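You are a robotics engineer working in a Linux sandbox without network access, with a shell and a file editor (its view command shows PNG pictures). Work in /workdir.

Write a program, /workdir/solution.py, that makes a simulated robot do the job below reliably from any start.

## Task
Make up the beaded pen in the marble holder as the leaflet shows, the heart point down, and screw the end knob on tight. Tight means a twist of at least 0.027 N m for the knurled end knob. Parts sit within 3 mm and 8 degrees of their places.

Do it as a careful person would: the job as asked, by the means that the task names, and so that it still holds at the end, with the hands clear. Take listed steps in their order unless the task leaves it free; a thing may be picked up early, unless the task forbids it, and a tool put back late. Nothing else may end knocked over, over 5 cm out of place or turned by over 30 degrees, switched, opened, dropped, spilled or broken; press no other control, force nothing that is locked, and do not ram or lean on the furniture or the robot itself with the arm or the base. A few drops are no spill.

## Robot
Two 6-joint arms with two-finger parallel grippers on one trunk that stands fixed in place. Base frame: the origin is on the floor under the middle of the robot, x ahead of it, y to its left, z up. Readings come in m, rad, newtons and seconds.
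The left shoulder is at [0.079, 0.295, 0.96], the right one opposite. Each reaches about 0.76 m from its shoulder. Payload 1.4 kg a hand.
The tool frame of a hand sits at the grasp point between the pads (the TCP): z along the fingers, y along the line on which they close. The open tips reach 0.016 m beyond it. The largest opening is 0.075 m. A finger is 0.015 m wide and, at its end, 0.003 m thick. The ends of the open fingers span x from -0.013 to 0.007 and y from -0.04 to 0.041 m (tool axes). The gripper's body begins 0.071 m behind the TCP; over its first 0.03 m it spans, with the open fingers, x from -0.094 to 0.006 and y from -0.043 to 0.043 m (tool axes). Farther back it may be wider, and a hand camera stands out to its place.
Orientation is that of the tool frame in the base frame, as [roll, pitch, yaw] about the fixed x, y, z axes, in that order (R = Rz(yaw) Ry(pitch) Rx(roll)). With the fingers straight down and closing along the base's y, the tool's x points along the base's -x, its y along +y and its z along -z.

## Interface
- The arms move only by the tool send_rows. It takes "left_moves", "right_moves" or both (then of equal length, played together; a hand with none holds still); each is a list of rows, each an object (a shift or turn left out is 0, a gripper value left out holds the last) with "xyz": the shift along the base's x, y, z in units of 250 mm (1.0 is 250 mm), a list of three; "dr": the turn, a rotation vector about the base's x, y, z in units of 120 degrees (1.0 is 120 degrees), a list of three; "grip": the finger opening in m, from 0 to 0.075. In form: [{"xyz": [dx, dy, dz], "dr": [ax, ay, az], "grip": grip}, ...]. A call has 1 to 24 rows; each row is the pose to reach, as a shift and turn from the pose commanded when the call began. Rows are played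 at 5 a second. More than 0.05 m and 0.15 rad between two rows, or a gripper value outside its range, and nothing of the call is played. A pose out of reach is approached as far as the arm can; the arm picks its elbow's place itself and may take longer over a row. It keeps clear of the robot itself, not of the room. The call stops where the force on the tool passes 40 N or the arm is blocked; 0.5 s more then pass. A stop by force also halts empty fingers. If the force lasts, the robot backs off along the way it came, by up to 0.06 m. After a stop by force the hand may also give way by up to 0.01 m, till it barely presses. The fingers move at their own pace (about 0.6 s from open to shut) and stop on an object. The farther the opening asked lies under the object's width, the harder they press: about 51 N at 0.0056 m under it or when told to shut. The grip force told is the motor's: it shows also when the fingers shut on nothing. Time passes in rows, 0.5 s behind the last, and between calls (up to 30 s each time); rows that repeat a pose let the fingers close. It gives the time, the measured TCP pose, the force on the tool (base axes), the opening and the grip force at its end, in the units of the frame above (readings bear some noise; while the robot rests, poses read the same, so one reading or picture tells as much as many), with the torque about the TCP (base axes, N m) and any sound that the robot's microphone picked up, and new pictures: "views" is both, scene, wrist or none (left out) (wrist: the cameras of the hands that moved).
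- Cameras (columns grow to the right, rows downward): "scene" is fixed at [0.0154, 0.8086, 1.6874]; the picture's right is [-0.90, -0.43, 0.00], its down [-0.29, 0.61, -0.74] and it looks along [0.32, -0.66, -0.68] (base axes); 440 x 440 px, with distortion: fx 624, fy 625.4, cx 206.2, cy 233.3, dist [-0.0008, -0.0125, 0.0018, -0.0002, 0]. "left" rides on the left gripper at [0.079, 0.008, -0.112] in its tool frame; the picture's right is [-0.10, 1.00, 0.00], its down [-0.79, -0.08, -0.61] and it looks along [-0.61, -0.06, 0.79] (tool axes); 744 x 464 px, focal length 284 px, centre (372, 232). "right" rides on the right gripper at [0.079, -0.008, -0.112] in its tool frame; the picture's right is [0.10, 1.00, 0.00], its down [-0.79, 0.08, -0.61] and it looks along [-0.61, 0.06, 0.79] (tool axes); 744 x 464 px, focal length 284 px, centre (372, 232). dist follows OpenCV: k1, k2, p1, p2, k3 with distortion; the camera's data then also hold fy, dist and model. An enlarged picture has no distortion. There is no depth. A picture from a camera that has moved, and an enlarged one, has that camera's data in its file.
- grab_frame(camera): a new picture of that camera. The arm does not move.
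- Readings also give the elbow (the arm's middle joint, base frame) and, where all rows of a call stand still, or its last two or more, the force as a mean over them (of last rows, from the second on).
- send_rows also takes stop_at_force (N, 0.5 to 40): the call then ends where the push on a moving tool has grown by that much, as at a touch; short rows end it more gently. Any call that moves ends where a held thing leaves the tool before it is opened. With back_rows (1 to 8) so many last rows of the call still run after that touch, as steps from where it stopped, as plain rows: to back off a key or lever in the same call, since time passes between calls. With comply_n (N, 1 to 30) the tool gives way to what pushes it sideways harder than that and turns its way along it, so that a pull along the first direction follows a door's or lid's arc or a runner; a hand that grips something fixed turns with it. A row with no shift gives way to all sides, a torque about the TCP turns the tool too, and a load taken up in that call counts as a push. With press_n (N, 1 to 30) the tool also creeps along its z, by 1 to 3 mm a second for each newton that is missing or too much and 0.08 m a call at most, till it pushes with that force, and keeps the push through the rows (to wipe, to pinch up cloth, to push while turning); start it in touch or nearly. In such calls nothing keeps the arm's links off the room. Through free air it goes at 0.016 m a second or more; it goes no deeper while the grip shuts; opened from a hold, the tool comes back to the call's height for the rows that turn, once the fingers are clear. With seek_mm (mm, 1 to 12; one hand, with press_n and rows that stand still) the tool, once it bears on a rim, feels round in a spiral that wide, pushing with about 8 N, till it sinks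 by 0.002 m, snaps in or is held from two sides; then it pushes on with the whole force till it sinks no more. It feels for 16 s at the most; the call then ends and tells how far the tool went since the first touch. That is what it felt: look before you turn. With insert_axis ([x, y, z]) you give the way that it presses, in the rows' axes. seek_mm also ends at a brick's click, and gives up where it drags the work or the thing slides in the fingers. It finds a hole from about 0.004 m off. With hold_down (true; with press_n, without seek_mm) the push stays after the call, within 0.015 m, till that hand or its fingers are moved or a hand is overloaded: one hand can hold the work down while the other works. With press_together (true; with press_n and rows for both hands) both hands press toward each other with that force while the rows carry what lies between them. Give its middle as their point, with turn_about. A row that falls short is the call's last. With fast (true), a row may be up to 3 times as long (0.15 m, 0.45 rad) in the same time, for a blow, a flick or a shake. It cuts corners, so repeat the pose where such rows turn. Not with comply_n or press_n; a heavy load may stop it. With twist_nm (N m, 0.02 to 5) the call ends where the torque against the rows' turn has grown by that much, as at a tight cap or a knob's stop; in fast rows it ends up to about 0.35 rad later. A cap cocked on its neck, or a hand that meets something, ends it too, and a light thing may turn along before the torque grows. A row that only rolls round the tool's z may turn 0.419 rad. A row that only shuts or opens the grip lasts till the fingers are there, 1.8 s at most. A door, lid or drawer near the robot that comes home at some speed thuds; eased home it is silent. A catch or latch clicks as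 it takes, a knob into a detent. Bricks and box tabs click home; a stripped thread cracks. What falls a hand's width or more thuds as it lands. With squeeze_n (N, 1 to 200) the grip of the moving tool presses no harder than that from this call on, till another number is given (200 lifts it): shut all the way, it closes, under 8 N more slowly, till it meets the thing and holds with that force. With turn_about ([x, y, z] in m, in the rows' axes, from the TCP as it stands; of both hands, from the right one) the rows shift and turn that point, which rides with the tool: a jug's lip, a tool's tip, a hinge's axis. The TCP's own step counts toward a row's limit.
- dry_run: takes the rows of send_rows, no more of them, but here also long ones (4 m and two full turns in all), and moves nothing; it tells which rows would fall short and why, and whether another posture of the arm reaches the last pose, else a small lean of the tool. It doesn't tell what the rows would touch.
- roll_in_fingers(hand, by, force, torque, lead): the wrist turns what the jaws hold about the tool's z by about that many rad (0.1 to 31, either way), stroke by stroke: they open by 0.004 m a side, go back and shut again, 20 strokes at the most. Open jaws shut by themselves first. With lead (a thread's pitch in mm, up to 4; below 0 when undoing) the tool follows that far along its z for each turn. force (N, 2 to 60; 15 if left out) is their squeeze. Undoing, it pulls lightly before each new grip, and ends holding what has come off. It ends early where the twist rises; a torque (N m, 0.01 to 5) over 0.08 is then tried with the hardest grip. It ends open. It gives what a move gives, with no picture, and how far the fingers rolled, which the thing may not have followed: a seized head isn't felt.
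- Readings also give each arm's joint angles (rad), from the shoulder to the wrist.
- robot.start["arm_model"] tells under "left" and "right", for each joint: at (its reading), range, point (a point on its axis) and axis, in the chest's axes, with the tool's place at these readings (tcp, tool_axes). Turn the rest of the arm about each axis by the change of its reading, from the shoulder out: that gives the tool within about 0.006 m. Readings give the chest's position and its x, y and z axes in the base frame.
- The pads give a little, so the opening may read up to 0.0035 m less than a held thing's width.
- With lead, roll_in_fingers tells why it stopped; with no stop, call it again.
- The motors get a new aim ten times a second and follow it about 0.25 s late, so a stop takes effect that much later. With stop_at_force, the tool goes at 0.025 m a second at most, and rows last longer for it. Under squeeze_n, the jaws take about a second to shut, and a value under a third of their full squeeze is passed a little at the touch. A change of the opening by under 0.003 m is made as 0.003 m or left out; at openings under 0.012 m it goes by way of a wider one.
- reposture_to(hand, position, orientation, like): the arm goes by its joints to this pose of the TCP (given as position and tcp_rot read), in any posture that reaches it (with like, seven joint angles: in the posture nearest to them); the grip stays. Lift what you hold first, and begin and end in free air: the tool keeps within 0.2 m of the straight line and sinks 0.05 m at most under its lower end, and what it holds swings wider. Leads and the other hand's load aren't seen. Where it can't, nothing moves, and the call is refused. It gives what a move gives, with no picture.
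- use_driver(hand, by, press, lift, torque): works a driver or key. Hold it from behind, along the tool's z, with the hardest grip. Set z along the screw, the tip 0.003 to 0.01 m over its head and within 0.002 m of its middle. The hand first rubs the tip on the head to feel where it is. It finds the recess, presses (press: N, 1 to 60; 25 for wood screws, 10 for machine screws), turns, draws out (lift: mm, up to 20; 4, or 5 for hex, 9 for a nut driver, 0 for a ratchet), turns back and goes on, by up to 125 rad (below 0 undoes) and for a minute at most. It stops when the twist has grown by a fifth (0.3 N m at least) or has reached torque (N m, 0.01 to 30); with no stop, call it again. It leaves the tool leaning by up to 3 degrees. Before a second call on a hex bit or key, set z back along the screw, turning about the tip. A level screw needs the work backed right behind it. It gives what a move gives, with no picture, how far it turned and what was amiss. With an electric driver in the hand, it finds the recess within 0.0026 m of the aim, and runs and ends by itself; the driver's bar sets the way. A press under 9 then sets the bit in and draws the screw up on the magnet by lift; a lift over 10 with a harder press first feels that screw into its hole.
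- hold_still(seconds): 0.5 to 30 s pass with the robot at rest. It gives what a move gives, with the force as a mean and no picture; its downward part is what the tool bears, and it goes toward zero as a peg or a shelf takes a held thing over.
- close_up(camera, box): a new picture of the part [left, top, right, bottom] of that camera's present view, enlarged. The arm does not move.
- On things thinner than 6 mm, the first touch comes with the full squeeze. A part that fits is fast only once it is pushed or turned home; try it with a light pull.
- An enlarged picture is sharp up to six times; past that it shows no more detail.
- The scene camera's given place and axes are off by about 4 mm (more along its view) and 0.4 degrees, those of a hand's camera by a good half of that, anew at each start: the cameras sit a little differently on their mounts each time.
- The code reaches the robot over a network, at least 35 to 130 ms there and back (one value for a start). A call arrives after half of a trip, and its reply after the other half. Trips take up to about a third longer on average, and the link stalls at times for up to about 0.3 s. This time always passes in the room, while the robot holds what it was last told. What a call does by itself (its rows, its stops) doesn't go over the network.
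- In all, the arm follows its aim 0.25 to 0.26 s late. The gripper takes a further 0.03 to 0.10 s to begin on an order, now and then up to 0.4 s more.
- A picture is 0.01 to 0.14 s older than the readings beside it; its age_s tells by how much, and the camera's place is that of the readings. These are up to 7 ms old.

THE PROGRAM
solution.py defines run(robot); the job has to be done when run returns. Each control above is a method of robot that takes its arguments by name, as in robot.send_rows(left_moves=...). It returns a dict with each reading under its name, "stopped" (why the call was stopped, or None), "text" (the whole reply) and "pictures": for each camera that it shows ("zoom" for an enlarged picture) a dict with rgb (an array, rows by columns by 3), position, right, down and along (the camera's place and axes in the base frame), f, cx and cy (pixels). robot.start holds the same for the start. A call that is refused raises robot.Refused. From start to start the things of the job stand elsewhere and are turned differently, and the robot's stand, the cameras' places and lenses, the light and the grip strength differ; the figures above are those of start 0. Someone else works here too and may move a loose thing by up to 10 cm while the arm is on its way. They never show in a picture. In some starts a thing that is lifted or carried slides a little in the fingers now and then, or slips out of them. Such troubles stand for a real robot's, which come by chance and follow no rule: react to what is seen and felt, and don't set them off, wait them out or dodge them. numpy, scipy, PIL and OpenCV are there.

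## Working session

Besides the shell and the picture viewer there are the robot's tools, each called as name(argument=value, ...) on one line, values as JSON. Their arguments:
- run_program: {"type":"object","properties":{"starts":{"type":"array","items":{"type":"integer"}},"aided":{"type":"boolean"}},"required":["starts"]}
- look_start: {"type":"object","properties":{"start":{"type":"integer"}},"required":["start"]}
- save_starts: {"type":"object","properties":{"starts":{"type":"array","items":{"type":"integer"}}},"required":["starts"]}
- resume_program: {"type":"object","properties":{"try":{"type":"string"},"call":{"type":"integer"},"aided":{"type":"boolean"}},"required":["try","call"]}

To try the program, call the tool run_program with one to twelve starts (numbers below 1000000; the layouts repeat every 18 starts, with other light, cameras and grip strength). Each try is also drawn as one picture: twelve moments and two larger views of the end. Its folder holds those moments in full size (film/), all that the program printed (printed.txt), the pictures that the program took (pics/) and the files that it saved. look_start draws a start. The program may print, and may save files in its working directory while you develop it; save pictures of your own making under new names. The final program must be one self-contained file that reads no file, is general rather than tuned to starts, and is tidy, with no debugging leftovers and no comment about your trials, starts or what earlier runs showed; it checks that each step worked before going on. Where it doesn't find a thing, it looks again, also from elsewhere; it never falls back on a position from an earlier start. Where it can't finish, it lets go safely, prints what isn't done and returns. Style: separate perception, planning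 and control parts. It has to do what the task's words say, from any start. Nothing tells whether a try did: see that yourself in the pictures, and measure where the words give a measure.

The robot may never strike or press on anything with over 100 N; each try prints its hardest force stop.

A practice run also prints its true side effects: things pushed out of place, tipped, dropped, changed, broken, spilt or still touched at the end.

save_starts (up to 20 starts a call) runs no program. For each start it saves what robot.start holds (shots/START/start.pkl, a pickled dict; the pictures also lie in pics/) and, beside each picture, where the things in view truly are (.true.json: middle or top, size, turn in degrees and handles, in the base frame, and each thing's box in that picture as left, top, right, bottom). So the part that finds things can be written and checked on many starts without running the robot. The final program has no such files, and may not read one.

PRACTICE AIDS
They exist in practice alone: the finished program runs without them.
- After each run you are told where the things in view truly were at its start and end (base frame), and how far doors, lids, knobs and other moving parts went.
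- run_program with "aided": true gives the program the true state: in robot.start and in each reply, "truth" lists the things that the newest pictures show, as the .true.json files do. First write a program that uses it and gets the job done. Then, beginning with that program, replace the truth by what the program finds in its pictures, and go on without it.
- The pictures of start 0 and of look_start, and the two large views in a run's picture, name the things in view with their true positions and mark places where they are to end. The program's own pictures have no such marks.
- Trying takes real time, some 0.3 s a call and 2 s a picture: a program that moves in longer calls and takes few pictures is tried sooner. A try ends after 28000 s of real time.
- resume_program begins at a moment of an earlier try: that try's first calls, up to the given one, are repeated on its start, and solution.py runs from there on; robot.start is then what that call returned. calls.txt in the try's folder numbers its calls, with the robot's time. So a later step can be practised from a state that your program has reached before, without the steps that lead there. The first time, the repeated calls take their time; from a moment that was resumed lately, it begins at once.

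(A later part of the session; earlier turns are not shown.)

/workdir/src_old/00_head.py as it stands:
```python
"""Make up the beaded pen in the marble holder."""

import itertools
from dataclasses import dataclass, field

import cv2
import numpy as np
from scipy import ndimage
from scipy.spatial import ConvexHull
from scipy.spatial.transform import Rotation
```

```bash
cd /workdir && ls src dev && wc -l src/*.py
```

```text
dev:
__pycache__
c1.py
c2.py
data.py
exp1.py
f1.py
fit.py
grid.py
harness.py
kin.py
l1.py
lag.py
lib.py
m1.py
mkcal.py
o1.py
o2.py
p1.py
q.py
rb.py
rect.py
s1.py
s2.py
sfm.py
sheet.py
t1.py
t2.py
t3.py
t4.py
t5.py
t6.py
t7.py
t8.py
t9.py
xp.py

src:
00_head.py
10_geometry.py
15_shapes.py
17_obstacles.py
20_calib.py
30_fit.py
32_survey.py
35_locate.py
40_plan.py
45_grasp.py
50_control.py
   22 src/00_head.py
  148 src/10_geometry.py
  110 src/15_shapes.py
  139 src/17_obstacles.py
  196 src/20_calib.py
  169 src/30_fit.py
  282 src/32_survey.py
  144 src/35_locate.py
  192 src/40_plan.py
  235 src/45_grasp.py
  152 src/50_control.py
 1789 total
```

```bash
cd /workdir && cat src/00_head.py src/10_geometry.py src/15_shapes.py src/17_obstacles.py
```

```text
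"""Make up the beaded pen in the marble holder.

The hand cameras first calibrate both arms and map the table. Then one hand fetches each part while the
other hand's camera watches from the side, so that the part can be lined up with the socket or the rod.
"""

import copy
import functools
import itertools
from dataclasses import dataclass, field, replace

import cv2
import numpy as np
from scipy import ndimage
from scipy.sparse.csgraph import dijkstra
from scipy.spatial import ConvexHull
from scipy.spatial.distance import cdist
from scipy.spatial.transform import Rotation


class Setback(Exception):
    """A step did not work out; a fresh look at the table may mend it."""
# =============================================================================
# Geometry
# =============================================================================

UP = np.array([0.0, 0.0, 1.0])
MOVING_JOINTS = [0, 1, 3, 4, 5, 6]      # the readings list a seventh joint that is fixed


def unit(v):
    v = np.asarray(v, float)
    return v / np.maximum(np.linalg.norm(v, axis=-1, keepdims=True), 1e-12)


def norm(v):
    return np.linalg.norm(v, axis=-1)


def rot(vector):
    """Rotation matrix (or matrices) of a rotation vector."""
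    vector = np.array(vector, float)
    return Rotation.from_rotvec(vector.reshape(-1, 3)).as_matrix().reshape(vector.shape + (3,))


def rotvec(matrix):
    return Rotation.from_matrix(np.reshape(matrix, (-1, 3, 3))).as_rotvec().reshape(np.shape(matrix)[:-1])


def spin(yaw):
    """Rotation (or rotations) about the upright."""
    return rot(np.multiply.outer(yaw, UP))


def apply(R, v):
    """Each vector turned by its rotation."""
    return np.einsum("...ij,...j->...i", R, v)


def wrap(angle, period=2 * np.pi):
    return (angle + period / 2) % period - period / 2


def heading(v):
    return np.arctan2(v[..., 1], v[..., 0])


def level(angle):
    """Horizontal unit vector with that heading."""
    return np.stack([np.cos(angle), np.sin(angle), np.zeros_like(angle)], axis=-1)


def angle_between(a, b):
    return np.arccos(np.clip(np.sum(unit(a) * unit(b), axis=-1), -1, 1))


def turn_onto(a, b):
    """The smallest rotation that takes direction a to direction b."""
    axis = np.cross(a, b)
    if norm(axis) < 1e-9:
        axis = frame_around(a)[:, 0]
    return rot(unit(axis) * angle_between(a, b))


def frame_around(axis):
    """A right-handed frame whose third column is the axis."""
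    z = unit(axis)
    x = unit(np.cross([0.0, 1.0, 0.0] if abs(z[1]) < 0.9 else [1.0, 0.0, 0.0], z))
    return np.column_stack([x, np.cross(z, x), z])


def tool_rotation(yaw, tilt):
    """Fingers down with the camera behind, then tipped forward by tilt and headed along yaw."""
    return spin(yaw) @ rot(np.multiply.outer(tilt, [0, -1, 0])) @ np.diag([-1.0, 1.0, -1.0])


def combinations_of(*lists):
    """Arrays that run through every combination of the lists' items together."""
    picks = np.indices([len(items) for items in lists]).reshape(len(lists), -1)
    return [np.asarray(items)[pick] for items, pick in zip(lists, picks)]


def nearest_point(origins, directions):
    """The point that lies closest to all the given rays."""
    across = np.eye(3) - directions[:, :, None] * directions[:, None, :]
    return np.linalg.solve(across.sum(0) + 1e-12 * np.eye(3), np.einsum("nij,nj->i", across, origins))


class Chain:
    """Kinematics of one arm; every method takes a batch of joint vectors."""

    def __init__(self, start, side):
        model = start["arm_model"][side]
        origin, axes = np.array(start["chest position"]), np.array(start["chest axes"])
        self.rest = np.array(model["at"])[MOVING_JOINTS]
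        self.limits = np.array(model["range"])[MOVING_JOINTS]
        self.points = np.array(model["point"])[MOVING_JOINTS] @ axes + origin
        self.axes = unit(np.array(model["axis"])[MOVING_JOINTS] @ axes)
        self.tcp = np.array(model["tcp"]) @ axes + origin
        self.tool = rot(rotvec((np.array(model["tool_axes"]) @ axes).T))
        self.cross = np.cross(np.eye(3), self.axes[:, None, :])

    def forward(self, q):
        """TCP, tool rotation, joint points and joint axes."""
        turn = (np.asarray(q) - self.rest)[..., None, None]
        turns = np.eye(3) + np.sin(turn) * self.cross + (1 - np.cos(turn)) * (self.cross @ self.cross)
        R = np.broadcast_to(np.eye(3), turn.shape[:-3] + (3, 3))
        shift = np.zeros(turn.shape[:-3] + (3,))
        points, axes = [], []
        for j in range(6):
            points.append(R @ self.points[j] + shift)
            axes.append(R @ self.axes[j])
            R = R @ turns[..., j, :, :]
            shift = points[-1] - R @ self.points[j]
        return R @ self.tcp + shift, R @ self.tool, np.stack(points, -2), np.stack(axes, -2)

    def pose(self, q):
        return self.forward(q)[:2]

    def jacobian(self, q):
        """TCP, tool rotation, and how the joints shift and turn the tool."""
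        p, R, points, axes = self.forward(q)
        columns = np.concatenate([np.cross(axes, p[..., None, :] - points), axes], -1)
        return p, R, np.swapaxes(columns, -1, -2)

    def inverse(self, p, R, seed=None):
        """Joints for tool poses with the elbow up, and whether each pose is reached."""
        p = np.asarray(p, float)
        if seed is None:
            seed = np.zeros(p.shape[:-1] + (6,)) + [0.0, 0.5, 1.5, 0.7, np.pi / 2, 0.0]
            swing = heading(p - self.points[0]) - heading(self.points[3] - self.points[0])
            seed[..., 0] = self.rest[0] + swing * self.axes[0, 2]
        shape = p.shape[:-1]
        q = np.array(np.broadcast_to(seed, shape + (6,))).reshape(-1, 6)
        p, R = p.reshape(-1, 3), np.broadcast_to(R, shape + (3, 3)).reshape(-1, 3, 3)
        busy, misses = np.arange(len(p)), np.full(len(p), np.inf)
        for attempt in range(30):
            at, turned, jacobian = self.jacobian(q[busy])
            error = np.hstack([p[busy] - at, 0.3 * rotvec(R[busy] @ np.swapaxes(turned, 1, 2))])
            gaining = (norm(error) > 1e-6) & ((norm(error) < 0.95 * misses[busy]) | (attempt < 8))
            misses[busy] = norm(error)
            busy, error, jacobian = busy[gaining], error[gaining], jacobian[gaining] * np.repeat([1, 0.3], 3)[:, None]
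            if not len(busy):
                break
            transposed = np.swapaxes(jacobian, 1, 2)
            damping = (1e-8 + 0.02 * np.sum(error ** 2, 1))[:, None, None] * np.eye(6)
            step = np.linalg.solve(transposed @ jacobian + damping, transposed @ error[..., None])[..., 0]
            step /= np.maximum(1.0, np.abs(step).max(1, keepdims=True) / 0.5)
            q[busy] = np.clip(q[busy] + step, self.limits[:, 0] - 0.2, self.limits[:, 1] + 0.2)
        return q.reshape(shape + (6,)), misses.reshape(shape) < 1e-4
# =============================================================================
# Shapes of the parts, the hand and the things around them
# =============================================================================


def turned_solid(profile, sides=48):
    """Points on a solid of revolution about z, from (radius, z) pairs in mm."""
    ring = level(np.arange(sides) * 2 * np.pi / sides)
    return np.vstack([radius * ring + z * UP for radius, z in profile]) / 1000


def dome(radius, base, rise, angles):
    return [(radius * np.cos(a), base + rise * np.sin(a)) for a in np.radians(angles)]


def heart_lobe(sign):
    """One convex half of the heart, whose faces look along y."""
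    rim = np.array([(0, -10), (4.5, -10), (9.3, -5.0), (12.3, -0.5), (13, 3.5), (12.3, 6.8), (9.8, 9.3),
                    (6.3, 10), (2.8, 8.9), (0, 6.3)])
    face = rim + (rim[:, :1] > 0) * unit((5, 1) - rim) * 1.0
    return np.array([(sign * x, side * y, z) for outline, y in ((rim, 4.3), (face, 5.5))
                     for x, z in outline for side in (1, -1)]) / 1000


def barrel_pieces(foot=-64, rod_foot=10):
    """The barrel's six-sided body, collar and rod; foot and rod_foot tell in mm where they begin to show."""
    body = turned_solid([(4.6 if foot == -64 else 5.77, foot), (5.77, foot + 2), (5.77, 6)], 6)[:, [1, 0, 2]]
    return (("pink", body), ("gold", turned_solid([(5.5, 6), (5.5, 10)], 24)),
            ("gold", turned_solid([(1.3, rod_foot), (1.3, 78.4), (0.7, 79)], 16)))


def all_round(width, height=0.0):
    return tuple((angle, width, height, 0.0) for angle in range(0, 360, 15))


@dataclass(frozen=True, eq=False)
class Kind:
    """A sort of part. Its frame has z along the bore, pointing up in the finished pen."""

    name: str
    pieces: tuple           # convex pieces of its outline, as (colour, points)
    height: float
    squeeze: float          # N
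    grips: tuple            # (hand's heading in degrees, width between the pads, height on the part, drawback)
    rests: tuple            # ways to lie, as (turn from upright, degrees of yaw after which it looks the same)
    tilts: tuple = tuple(range(-30, 80, 5))     # degrees by which a hand may lean against the bore
    reversible: bool = False
    soft: bool = False

    @property
    def colour(self):
        return self.pieces[0][0]

    @property
    def points(self):
        return np.vstack([points for _, points in self.pieces])

    @property
    def is_ball(self):
        return self.pieces[0][1] is BALL


UPRIGHT, ON_SIDE = (0, 0, 0), (0, np.pi / 2, 0)
BALL = turned_solid(dome(8, 0, 8, np.linspace(-61, 61, 15)))
PURPLE = Kind("purple bead", (("purple", BALL),), 0.014, 1, all_round(0.016), ((UPRIGHT, 0),),
              reversible=True, soft=True)
GREEN = replace(PURPLE, name="green bead", pieces=(("green", BALL),))
SPACER = Kind("gold spacer", (("gold", turned_solid([(3.3, -4), (6.85, -2.3), (6.85, 2.3), (3.3, 4)])),),
              0.008, 5, all_round(0.014), ((UPRIGHT, 0), (ON_SIDE, 180)), reversible=True)
HEART = Kind("heart bead", (("red", heart_lobe(1)), ("red", heart_lobe(-1))), 0.020, 1,
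             ((0, 0.011, 0.0, 0.0), (180, 0.011, 0.0, 0.0), (90, 0.026, 0.0035, 0.6), (270, 0.026, 0.0035, 0.6)),
             ((UPRIGHT, 180), ((np.pi / 2, 0, 0), 360), ((0, 0.88, 0), 360), ((np.pi, 0, 0), 180)), soft=True)
KNOB = Kind("end knob", (("gold", turned_solid([(6.3, -8), (6.9, -7.4)] + dome(6.9, 1.5, 6.5, range(0, 90, 11)))),),
            0.016, 5, all_round(0.014, -0.003), ((UPRIGHT, 0), (ON_SIDE, 360)))
BARREL = Kind("pen barrel", barrel_pieces() + (("gold", turned_solid([(0.6, -79), (4.0, -64)], 24)),), 0.158, 25,
              tuple((angle, 0.010 if angle % 60 else 0.0115, -0.031, 0.0) for angle in range(0, 360, 30)),
              ((ON_SIDE, 360),), tilts=(60, 65, 70))
BEADS = (PURPLE, SPACER, HEART, SPACER, GREEN)      # from the collar up, as the leaflet shows them

COLLAR_TOP, ROD_TOP = 0.010, 0.079                  # in the barrel's frame
HOLDER_RADIUS, HOLDER_HEIGHT, SOCKET_DEPTH = 0.040, 0.044, 0.036
HOLDER = turned_solid([(42, 2), (42, -44)])         # about the socket's mouth, a little enlarged


def stack_top(count):
    """Height in the barrel's frame up to which so many beads fill the rod."""
    return COLLAR_TOP + sum(kind.height for kind in BEADS[:count])


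def pen_pieces(count):
    """What shows of the pen in the holder with so many beads on. The heart spins freely, so it only hides things."""
    pieces = barrel_pieces(1000 * (SOCKET_DEPTH - BARREL.height / 2), 1000 * stack_top(count))
    for k, kind in enumerate(BEADS[:count]):
        colour, points = (None, turned_solid([(6, -10), (13, 0), (13, 10)], 16)) if kind is HEART else kind.pieces[0]
        pieces += ((colour, points + (stack_top(k) + kind.height / 2) * UP),)
    return pieces


def hand_pieces(opening):
    """The fingers and the body of a hand, as convex point sets in its tool frame."""
    def slab(stations):
        return np.array([(x, y, z) for z, back, front, inner, outer in stations
                         for x in (back, front) for y in (inner, outer)]) / 1000

    stations = [(17, -5, 7, 0, 3), (-3, -23, 7, 0, 7), (-33, -50, 7, 0, 22), (-52, -94, 7, 0, 28)]
    finger = [slab(pair) for pair in zip(stations, stations[1:])]
    fingers = [(piece + [0, opening / 2, 0]) * [1, side, 1] for side in (1, -1) for piece in finger]
    rail = slab([(-56, -94, 7, -46, 46), (-88, -94, 7, -46, 46)])
    motor = turned_solid([(31, -88), (31, -200)], 8) + [-0.044, 0, 0]
    return fingers + [rail, motor]
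def box_points(length, width, bottom, top):
    return np.array([(x * length / 2, y * width / 2, z)
                     for z in (bottom, top) for x, y in ((1, 1), (-1, 1), (-1, -1), (1, -1))])


BOARD = box_points(0.136, 0.100, 0.0, 0.010)
BOARD_PEGS = np.array([(x, y, 0.017) for x in (-0.046, 0.0, 0.046) for y in (-0.028, 0.028)])
REST_HEIGHT, REST_BED, DISPENSER_HEIGHT = 0.020, 0.009, 0.082      # REST_BED: from the barrel down to the rest's plate
FAR = 0.04                                                          # larger gaps are not told apart


@dataclass(eq=False)
class Block:
    """An upright obstacle over a convex footprint, given by its corners and a rounding radius."""

    corners: np.ndarray
    radius: float
    top: float

    def aside(self, points):
        """Level distance of each point from the footprint; below zero inside."""
        corners = np.atleast_2d(self.corners) @ np.array([1, 1j, 0])[:self.corners.shape[-1]]
        offsets = (points[..., 0] + 1j * points[..., 1])[..., None] - corners
        sides = np.roll(corners, -1) - corners
        shares = offsets * sides.conj() / np.maximum(np.abs(sides) ** 2, 1e-12)
        inside = (shares.imag > 0).all(-1) | (shares.imag < 0).all(-1)
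        return np.abs(offsets - shares.real.clip(0, 1) * sides).min(-1) * np.where(inside, -1, 1) - self.radius

    def gap(self, points, radii=0.0):
        """Distance of each point or sphere from the block; below zero inside."""
        corners, margin = np.atleast_2d(self.corners), self.radius + radii + FAR
        near = points[..., 2] < self.top + radii + FAR
        for k in (0, 1):
            near &= (points[..., k] > corners[:, k].min() - margin) & (points[..., k] < corners[:, k].max() + margin)
        aside, above = self.aside(points[near]), points[near][:, 2] - self.top
        gaps = np.full(points.shape[:-1], np.inf)
        gaps[near] = np.where((aside > 0) & (above > 0), np.hypot(aside, above), np.maximum(aside, above))
        return np.minimum(gaps - radii, FAR)


@dataclass(eq=False)
class Wall:
    """A sheet and all that is behind it."""

    middle: np.ndarray
    normal: np.ndarray
    half_width: float = np.inf

    def gap(self, points, radii=0.0):
        along = unit(np.cross(self.normal, UP))
        beside = np.abs(points @ along - self.middle @ along) - self.half_width
        return np.maximum(points @ self.normal - self.middle @ self.normal, beside) - radii


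@dataclass(eq=False)
class Part:
    """A part and where it is. While it is only sighted, its kind is a guess from its colour."""

    kind: Kind
    p: np.ndarray
    R: np.ndarray = field(default_factory=lambda: np.eye(3))
    identified: bool = False

    @property
    def points(self):
        return self.p + self.kind.points @ self.R.T

    @property
    def axis(self):
        return self.R[:, 2]

    @property
    def foot(self):
        return self.points[:, 2].min()

    def at(self, height):
        """The point on its axis at that height in its own frame."""
        return self.p + height * self.axis

    @property
    def block(self):
        points = self.points
        if self.kind is BARREL:
            return Block(np.array([self.at(-ROD_TOP), self.at(ROD_TOP)]), 0.006, points[:, 2].max())
        doubt = 0.0 if self.identified else 0.004
        return Block(self.p, norm((points - self.p)[:, :2]).max() + doubt, points[:, 2].max() + doubt)


@dataclass(eq=False)
class Load:
    """A part in a hand: its place and turn in the tool frame, and the hand's turn when it was picked up."""

    kind: Kind
    offset: np.ndarray
    turn: np.ndarray
    width: float
    picked_with: np.ndarray

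    def part(self, p, R):
        return Part(self.kind, p + R @ self.offset, R @ self.turn, True)

    def tool_pose(self, p, R):
        """The pose (or poses) of the tool that gives the part this pose."""
        tool = R @ self.turn.T
        return p - tool @ self.offset, tool


@dataclass(eq=False)
class Scene:
    """What is known of the table."""

    table: float
    walls: list
    blocks: list = field(default_factory=list)
    bare: np.ndarray = None         # mask of the free table on the grid
    holder: np.ndarray = None       # the socket's mouth
    socket_yaw: float = None        # the heading of one of its flats
    parts: list = field(default_factory=list)
    pen: Part = None                # the barrel, once it stands in the holder
    soundings: list = field(default_factory=list)       # points measured on the table's top

    def obstacles(self, without=()):
        things = self.walls + self.blocks + [part.block for part in self.parts if part not in without]
        if self.holder is not None:
            things.append(Block(self.holder, HOLDER_RADIUS + 0.002, self.holder[2]))
        if self.pen and self.pen not in without:
            things.append(Block(self.pen.at(0.04), 0.014, self.pen.at(ROD_TOP + KNOB.height)[2]))
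        return [thing for thing in things if thing not in without]

    def table_at(self, point):
        """The table's height as measured near a place."""
        soundings = np.array(self.soundings + [np.r_[self.holder[:2], self.table]])
        return np.average(soundings[:, 2], weights=1 / (norm((soundings - point)[:, :2]) + 0.03) ** 2)

    def support(self, part):
        """The block on which a part lies, or None for the table."""
        under = [block for block in self.blocks if block.corners.ndim > 1 and block.aside(part.at(
            part.kind.grips[0][2])) < 0 and part.foot > (self.table + min(block.top, self.table + 0.014)) / 2]
        return min(under, key=lambda block: abs(block.top - part.foot), default=None)
```

```bash
cd /workdir && cat src/20_calib.py src/30_fit.py
```

```text
# =============================================================================
# Perception: cameras and self-calibration
# =============================================================================


class ArmModel:
    """Where an arm and its camera truly are, given the joint readings."""

    MASSES = np.array([0.0, 0.0, 1.1, 0.95, 0.4, 0.7])          # kg, lumped at the joints
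    SOFTNESS = np.array([0.0, 0.5, 0.0, 7.5, 6.5, 0.0]) * 1e-3  # rad per N m behind the motors

    def __init__(self, start, side):
        self.side = side
        self.chain = Chain(start, side)
        picture = start["pictures"][side]
        axes = rot(rotvec(np.array([picture["right"], picture["down"], picture["along"]]).T))
        self.mount_place = self.chain.tool.T @ (picture["position"] - self.chain.tcp)
        self.mount_axes = self.chain.tool.T @ axes
        self.lens = (picture["f"], np.array([picture["cx"], picture["cy"]]))
        self.picture_size = np.array(picture["rgb"].shape[1::-1])
        self.offsets = np.zeros(6)
        self.shift = np.zeros(3)
        self.white = np.zeros(2)        # the chroma of grey in this camera

    def errors(self, joints):
        """How far the joints stand from their readings: fixed offsets, and sag under the arm's weight."""
        _, R, points, axes = self.chain.forward(joints)
        centres = points.copy()
        centres[..., 5, :] += 0.04 * R[..., 2]
        levers = np.triu(np.tile(self.MASSES, (6, 1)))
        moments = levers @ centres - levers.sum(1)[:, None] * points
        return self.offsets + self.SOFTNESS * np.sum(axes * np.cross(moments, -9.8 * UP), -1)

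    def forward(self, joints):
        p, R, points, axes = self.chain.forward(joints + self.errors(joints))
        return p + self.shift, R, points + self.shift, axes

    def pose(self, joints):
        return self.forward(joints)[:2]

    def joints_for(self, p, R, seed=None):
        """Readings at which the tool truly has this pose, and whether they can be reached."""
        q, reached = self.chain.inverse(p - self.shift, R, None if seed is None else seed + self.offsets)
        q = q - self.errors(q - self.offsets)
        limits = self.chain.limits
        return q, reached & np.all((q > limits[:, 0] + 0.03) & (q < limits[:, 1] - 0.03), -1)

    def camera(self, p, R):
        return p + R @ self.mount_place, R @ self.mount_axes


class View:
    """A picture of a hand camera. Pixel centres lie at half-integer coordinates."""

    def __init__(self, model, joints, opening, picture=None, other_hand=None):
        self.model, self.joints, self.opening, self.other_hand = model, np.array(joints), opening, other_hand
        if picture is None:
            self.rgb, (self.f, self.centre), self.size = None, model.lens, model.picture_size
        else:
            self.rgb, self.f = picture["rgb"], picture["f"]
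            self.centre = np.array([picture["cx"], picture["cy"]])
            self.size = np.array(self.rgb.shape[1::-1])
        self.update()

    def update(self):
        self.tcp, self.tool = self.model.pose(self.joints)
        self.place, self.axes = self.model.camera(self.tcp, self.tool)
        self.hands = [(self.tcp, self.tool, self.opening)] + ([self.other_hand] if self.other_hand else [])
        self.cache = {}

    def shifted(self, pixels):
        """The same picture, taken to be displaced by that much."""
        view = copy.copy(self)
        view.centre = self.centre + pixels
        return view

    def depth(self, points):
        return (np.asarray(points) - self.place) @ self.axes[:, 2]

    def project(self, points):
        local = (np.asarray(points) - self.place) @ self.axes
        return local[..., :2] / np.maximum(local[..., 2:], 1e-3) * self.f + self.centre

    def ray(self, pixels):
        flat = (np.asarray(pixels) - self.centre) / self.f
        return unit(np.concatenate([flat, np.ones_like(flat[..., :1])], -1) @ self.axes.T)

    def at_height(self, pixels, z):
        rays = self.ray(pixels)
        return self.place + rays * (z - self.place[2]) / np.minimum(rays[..., 2:], -1e-3)

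    def inside(self, pixels, margin=0):
        return np.all((pixels >= margin) & (pixels < self.size - margin), -1)

    def sample(self, image, pixels):
        """Interpolated values of an image at an array (rows by columns) of pixel coordinates."""
        grid = (np.asarray(pixels) - 0.5).astype(np.float32)
        return cv2.remap(image, grid, None, cv2.INTER_LINEAR, borderMode=cv2.BORDER_REPLICATE)


def match_features(views):
    """Pixel pairs that show the same point, as (first view, second view, pixels, pixels)."""
    sift = cv2.SIFT_create(nfeatures=1200, contrastThreshold=0.02)
    found = []
    for view in views:
        points, descriptors = sift.detectAndCompute(cv2.cvtColor(view.rgb, cv2.COLOR_RGB2GRAY), None)
        found.append((np.array([k.pt for k in points]) + 0.25, descriptors))
    matches = []
    for i, j in itertools.combinations(range(len(views)), 2):
        if min(len(found[i][0]), len(found[j][0])) < 12:
            continue
        ours, theirs = found[i][1], found[j][1]
        distances = np.sum(ours ** 2, 1)[:, None] + np.sum(theirs ** 2, 1) - 2 * ours @ theirs.T
        best_two = np.partition(distances, 1, axis=1)[:, :2]
        first, second = found[i][0], found[j][0][distances.argmin(1)]
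        moved = norm(first - second) > 6                # the gripper stands still in its own camera
        keep = moved & (best_two[:, 0] < 0.5 * best_two[:, 1])
        if keep.sum() < 15:
            continue
        first, second = first[keep], second[keep]
        _, inliers = cv2.findFundamentalMat(first, second, cv2.FM_RANSAC, 1.5, 0.99, 300)
        if inliers is not None and inliers.sum() >= 14:
            keep = inliers.ravel() > 0
            matches.append((i, j, first[keep], second[keep]))
    return matches


def view_twists(view):
    """World twists (shift, turn) of a camera for a change of each joint, of its mount and of the arm's place."""
    _, R, points, axes = view.model.forward(view.joints)
    joints = np.hstack([np.cross(points, axes), axes])
    shifts = np.hstack([R.T, np.zeros((3, 3))])
    turns = np.hstack([np.cross(view.place, R.T), R.T])
    return np.vstack([joints, shifts, turns, np.eye(3, 6)]).T


def ray_miss(place_a, rays_a, place_b, rays_b):
    """The angle by which paired rays of two cameras fail to meet."""
    base = place_b - place_a
    across_a, across_b = np.cross(base, rays_a), np.cross(base, rays_b)
    return np.sum(across_a * rays_b, -1) / np.sqrt(np.sum(across_a ** 2 + across_b ** 2, -1) + 1e-6)


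def calibrate(models, views, matches):
    """Fit each arm's joint offsets, place and camera mount so that matched rays meet.

    Each view also gets a small joint error of its own. Returns the median miss in pixels.
    """
    arm_spread = np.r_[0.003, 0.02, 0.02, [0.07] * 3, [0.002] * 3, [0.004] * 3, 0.02, 0.005, 0.005]
    spread = np.r_[np.tile(arm_spread, len(models)), np.full(6 * len(views), 0.0009)]
    per_arm = len(arm_spread)
    own = per_arm * len(models)
    columns = [np.r_[per_arm * models.index(v.model) + np.arange(per_arm), own + 6 * i + np.arange(6)]
               for i, v in enumerate(views)]
    mounts = [(m.mount_place, m.mount_axes) for m in models]
    readings = [v.joints for v in views]
    nudge = 1e-6
    shifts, turns = nudge * np.eye(7, 3, -1), rot(nudge * np.eye(7, 3, -4))
    x = np.zeros(len(spread))
    for scale in (30, 20, 12, 8, 5, 3, 2, 1.5, 1, 0.7, 0.5, 0.5, 0.4, 0.4, 0.4, 0.4):
        twists = [np.hstack([t, t[:, :6]]) for t in map(view_twists, views)]
        normal, gradient, misses = np.diag(spread ** -2.0), x / spread ** 2, []
        for i, j, first, second in matches:
            a, b = views[i], views[j]
            nudged = a.f * ray_miss((turns @ a.place + shifts)[:, None], a.ray(first) @ turns.transpose(0, 2, 1),
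                                    b.place, b.ray(second))
            miss, slope = nudged[0], (nudged[1:] - nudged[0]) / nudge
            weight = 1 / (1 + (miss / scale) ** 2) / max(scale, 1.0) ** 2
            relative = np.zeros((6, len(x)))
            relative[:, columns[i]] += twists[i]
            relative[:, columns[j]] -= twists[j]
            normal += relative.T @ ((slope * weight) @ slope.T) @ relative
            gradient += relative.T @ (slope @ (miss * weight))
            misses.append(np.abs(miss))
        x -= np.linalg.solve(normal, gradient)
        for k, (model, (place, axes)) in enumerate(zip(models, mounts)):
            model.offsets, shift, turn, model.shift = np.split(x[per_arm * k:per_arm * (k + 1)].copy(), [6, 9, 12])
            model.mount_place, model.mount_axes = place + shift, rot(turn) @ axes
        for i, view in enumerate(views):
            view.joints = readings[i] + x[own + 6 * i:own + 6 * i + 6]
            view.update()
    return float(np.median(np.concatenate(misses)))


def triangulate_features(views, matches):
    """The places of those matched features whose rays meet at a useful angle."""
    cloud = [np.zeros((0, 3))]
    for i, j, first, second in matches:
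        a, b = views[i], views[j]
        d1, d2, base = a.ray(first), b.ray(second), b.place - a.place
        across = np.cross(d1, d2)
        sine = np.maximum(norm(across), 1e-6)
        along = np.sum(np.cross(base, d2) * across, 1) / sine ** 2
        good = (sine > 0.15) & (np.abs(across @ base) / sine < 0.001) & (along > 0.1)
        cloud.append(a.place + d1[good] * along[good, None])
    return np.vstack(cloud)
# =============================================================================
# Perception: fitting a part's outline
# =============================================================================

CHROMAS = {"purple": (0.20, -0.38), "green": (-0.36, 0.22), "red": (1.0, -0.22), "pink": (0.45, -0.15),
           "wood": (0.25, 0.40)}


def chroma(rgb):
    """Log ratios red to green and green to blue, which shading leaves alone."""
    logs = np.log(np.asarray(rgb, np.float32) + 10)
    return logs[..., :2] - logs[..., 1:]


def likeness(view, colour):
    """For each pixel, from 0 to 1, how much it has the colour."""
    if colour not in view.cache:
        warm, yellow = np.moveaxis(chroma(view.rgb) - view.model.white, -1, 0)
        if colour == "gold":
            value = (yellow - 0.33 - 1.5 * np.maximum(np.abs(warm - 0.22) - 0.15, 0)) / 0.35
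        else:
            x, y = np.array(CHROMAS[colour]) / np.sum(np.square(CHROMAS[colour]))
            along, across = x * warm + y * yellow, np.abs(x * yellow - y * warm)
            value = (along - 1.2 * np.maximum(across - 0.15, 0) - 0.2) / 0.5
            if colour == "pink":
                value = np.minimum(value, (2.0 - along) / 0.4)
        view.cache[colour] = np.clip(value, 0, 1).astype(np.float32)
    return view.cache[colour]


def hidden(view, points, solids):
    """Whether one of the convex solids, given by their face planes, lies between the camera and each point."""
    covered = np.zeros(len(points), bool)
    for planes in solids:
        start = planes[:, :3] @ view.place + planes[:, 3]
        rate = (points - view.place) @ planes[:, :3].T
        crossing = -start / np.where(np.abs(rate) < 1e-9, 1e-9, rate)
        enters = np.where(rate < 0, crossing, 0).max(1)
        leaves = np.where(rate >= 0, crossing, 1).min(1)
        covered |= np.maximum(enters, 0) < np.minimum(leaves, 1)
    return covered


def hand_solids(view):
    """Face planes of the hands as they stood when the picture was taken, a little enlarged."""
    if "hands" not in view.cache:
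        view.cache["hands"] = [ConvexHull(p + piece @ R.T).equations - [0, 0, 0, margin]
                               for (p, R, opening), margin in zip(view.hands, (0.0007, 0.0015))
                               for piece in hand_pieces(opening)]
    return view.cache["hands"]


def outline(view, pieces, p, R):
    """Samples along the visible outline of each piece: colour, points, pixels and outward normals.

    A piece without a colour only hides others.
    """
    placed = [p + points @ R.T for _, points in pieces]
    distances = [norm(points.mean(0) - view.place) for points in placed]
    rims = []
    for points in placed:
        pixels = view.project(points)
        order = cv2.convexHull(pixels.astype(np.float32), returnPoints=False).ravel()
        sides = np.roll(pixels[order], -1, 0) - pixels[order]
        rims.append((points[order], pixels[order], sides, unit(sides[:, ::-1] * [1, -1])))
    samples = []
    for k, ((colour, _), (corners, pixels, sides, normals)) in enumerate(zip(pieces, rims)):
        if colour is None:
            continue
        ends = np.r_[0, np.cumsum(norm(sides))]
        count = int(np.clip(ends[-1] / 4, 24, 500))
        at = (np.arange(count) + 0.5) / count * ends[-1]
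        side = np.clip(np.searchsorted(ends, at) - 1, 0, len(sides) - 1)
        share = ((at - ends[side]) / np.maximum(np.diff(ends)[side], 1e-9))[:, None]
        points = corners[side] + share * (np.roll(corners, -1, 0) - corners)[side]
        seen = view.project(points)
        keep = view.inside(seen, 3) & (view.depth(points) > 0.03)
        for other, (_, other_pixels, _, other_normals) in enumerate(rims):
            if other != k and (pieces[other][0] == colour or distances[other] < distances[k]):
                keep &= (seen @ other_normals.T - np.sum(other_pixels * other_normals, 1)).max(1) > 1.0
        keep[keep] = ~hidden(view, points[keep], hand_solids(view))
        if keep.any():
            samples.append((colour, points[keep], seen[keep], normals[side][keep]))
    return samples


def find_steps(view, image, pixels, normals, reach, window):
    """Along each normal: how far off the image falls most clearly, and by how much. Lengths are in pixels."""
    step = max(0.5, min(reach, window) / 6)
    half, span = int(np.ceil(reach / step)), max(2, int(round(window / step)))
    offsets = (np.arange(-half - span, half + span) + 0.5) * step
    values = view.sample(image, pixels[:, None] + offsets[:, None] * normals[:, None])
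    sums = np.hstack([np.zeros((len(values), 1)), np.cumsum(values, 1)])
    falls = (2 * sums[:, span:-span] - sums[:, :-2 * span] - sums[:, 2 * span:]) / span
    places = np.arange(-half, half + 1) * step
    best = np.clip(np.argmax(falls * (1 - 0.4 * (places / places[-1]) ** 2), 1), 1, 2 * half - 1)
    before, peak, after = (falls[np.arange(len(falls)), best + k] for k in (-1, 0, 1))
    between = np.clip(0.5 * (after - before) / np.maximum(2 * peak - before - after, 1e-3), -1, 1)
    return places[best] + between * step, peak


def best_shift(view, pieces, p, R, reach):
    """The displacement in pixels, within about reach metres, at which the outline finds most of its colour edge."""
    scale = view.f / max(view.depth(p), 0.05)
    steps = np.arange(-reach, reach + 1e-6, 0.0005) * scale
    shifts = np.stack(np.meshgrid(steps, steps), -1).reshape(-1, 1, 2)
    scores, count = np.zeros(len(shifts)), 0
    for colour, _, pixels, normals in outline(view, pieces, p, R):
        image = cv2.GaussianBlur(likeness(view, colour), None, 0.0003 * scale)
        every = max(1, len(pixels) // 40)
        inner, outer = (view.sample(image, shifts + (pixels + side * 0.0006 * scale * normals)[::every])
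                        for side in (-1, 1))
        scores += every * np.clip(inner - 2 * outer, -0.2, 0.5).sum(1)
        count += len(pixels)
    return shifts[np.argmax(scores - 0.04 * count * (norm(shifts[:, 0]) / steps[-1]) ** 2), 0]


@dataclass
class Fit:
    p: np.ndarray
    R: np.ndarray
    support: float          # share of the visible outline that the pictures bear out
    supports: list          # the same for each picture
    shifts: np.ndarray      # pixels by which each picture is found to be displaced
    doubt: np.ndarray       # covariance of shift and turn


def spread_about(axes, shift, turn):
    """Information matrix of a pose that is known to these shifts and turns along the given axes."""
    weights = [axes @ np.diag(np.broadcast_to(spread, 3) ** -2.0) @ axes.T for spread in (shift, turn)]
    return np.block([[weights[0], np.zeros((3, 3))], [np.zeros((3, 3)), weights[1]]])


def fit_outline(pieces, views, p, R, prior, reach=0.006, slack=0.001):
    """Move a guessed pose till the part's outline lies on its colour edges in all the pictures.

    prior is the guess's information matrix; each picture may be displaced by about slack.
    """
    guess_p, guess_R = p, R
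    scales = np.array([view.f / max(view.depth(p), 0.05) for view in views])
    shifts = np.array([best_shift(view, pieces, p, R, reach) for view in views])
    stiffness = np.repeat(np.broadcast_to(slack, len(views)) * scales, 2) ** -2.0
    for search in (0.002, 0.002, 0.0016, 0.0012, 0.001, 0.0008, 0.0008):
        normal = np.diag(np.r_[np.zeros(6), stiffness])
        normal[:6, :6] = prior
        pull = -normal @ np.r_[p - guess_p, rotvec(R @ guess_R.T), shifts.ravel()]
        agreeing, seen = np.zeros(len(views)), np.zeros(len(views))
        for k, (view, scale) in enumerate(zip(views, scales)):
            for colour, points, pixels, normals in outline(view, pieces, p, R):
                misses, falls = find_steps(view, likeness(view, colour), pixels + shifts[k], normals,
                                           max(search * scale, 2.5), max(0.0008 * scale, 1.5))
                local = (points - view.place) @ view.axes
                along = np.column_stack([normals, -np.sum(normals * local[:, :2], 1) / local[:, 2]])
                along = along @ view.axes.T * view.f / local[:, 2:]
                slopes = np.zeros((len(points), len(pull)))
                slopes[:, :6] = np.hstack([along, np.cross(points - p, along)])
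                slopes[:, 6 + 2 * k:8 + 2 * k] = normals
                tolerance = max(0.3 * search * scale, 1.0)
                weights = np.clip((falls - 0.15) / 0.4, 0, 1) / (1 + (misses / tolerance) ** 2) ** 2
                weights /= 5 * max(0.00015 * scale, 0.8) ** 2
                normal += (slopes.T * weights) @ slopes
                pull += slopes.T @ (weights * misses)
                agreeing[k] += np.sum((falls > 0.25) & (np.abs(misses) < max(0.0005 * scale, 1.3)))
                seen[k] += len(points)
        change = np.linalg.solve(normal, pull)
        p, R, shifts = p + change[:3], rot(change[3:6]) @ R, shifts + change[6:].reshape(-1, 2)
    supports = agreeing / np.maximum(seen, 12)
    support = float(np.average(supports, weights=np.minimum(seen, 30) + 1e-6))
    return Fit(p, R, support, list(supports), shifts, np.linalg.inv(normal)[:6, :6])
```

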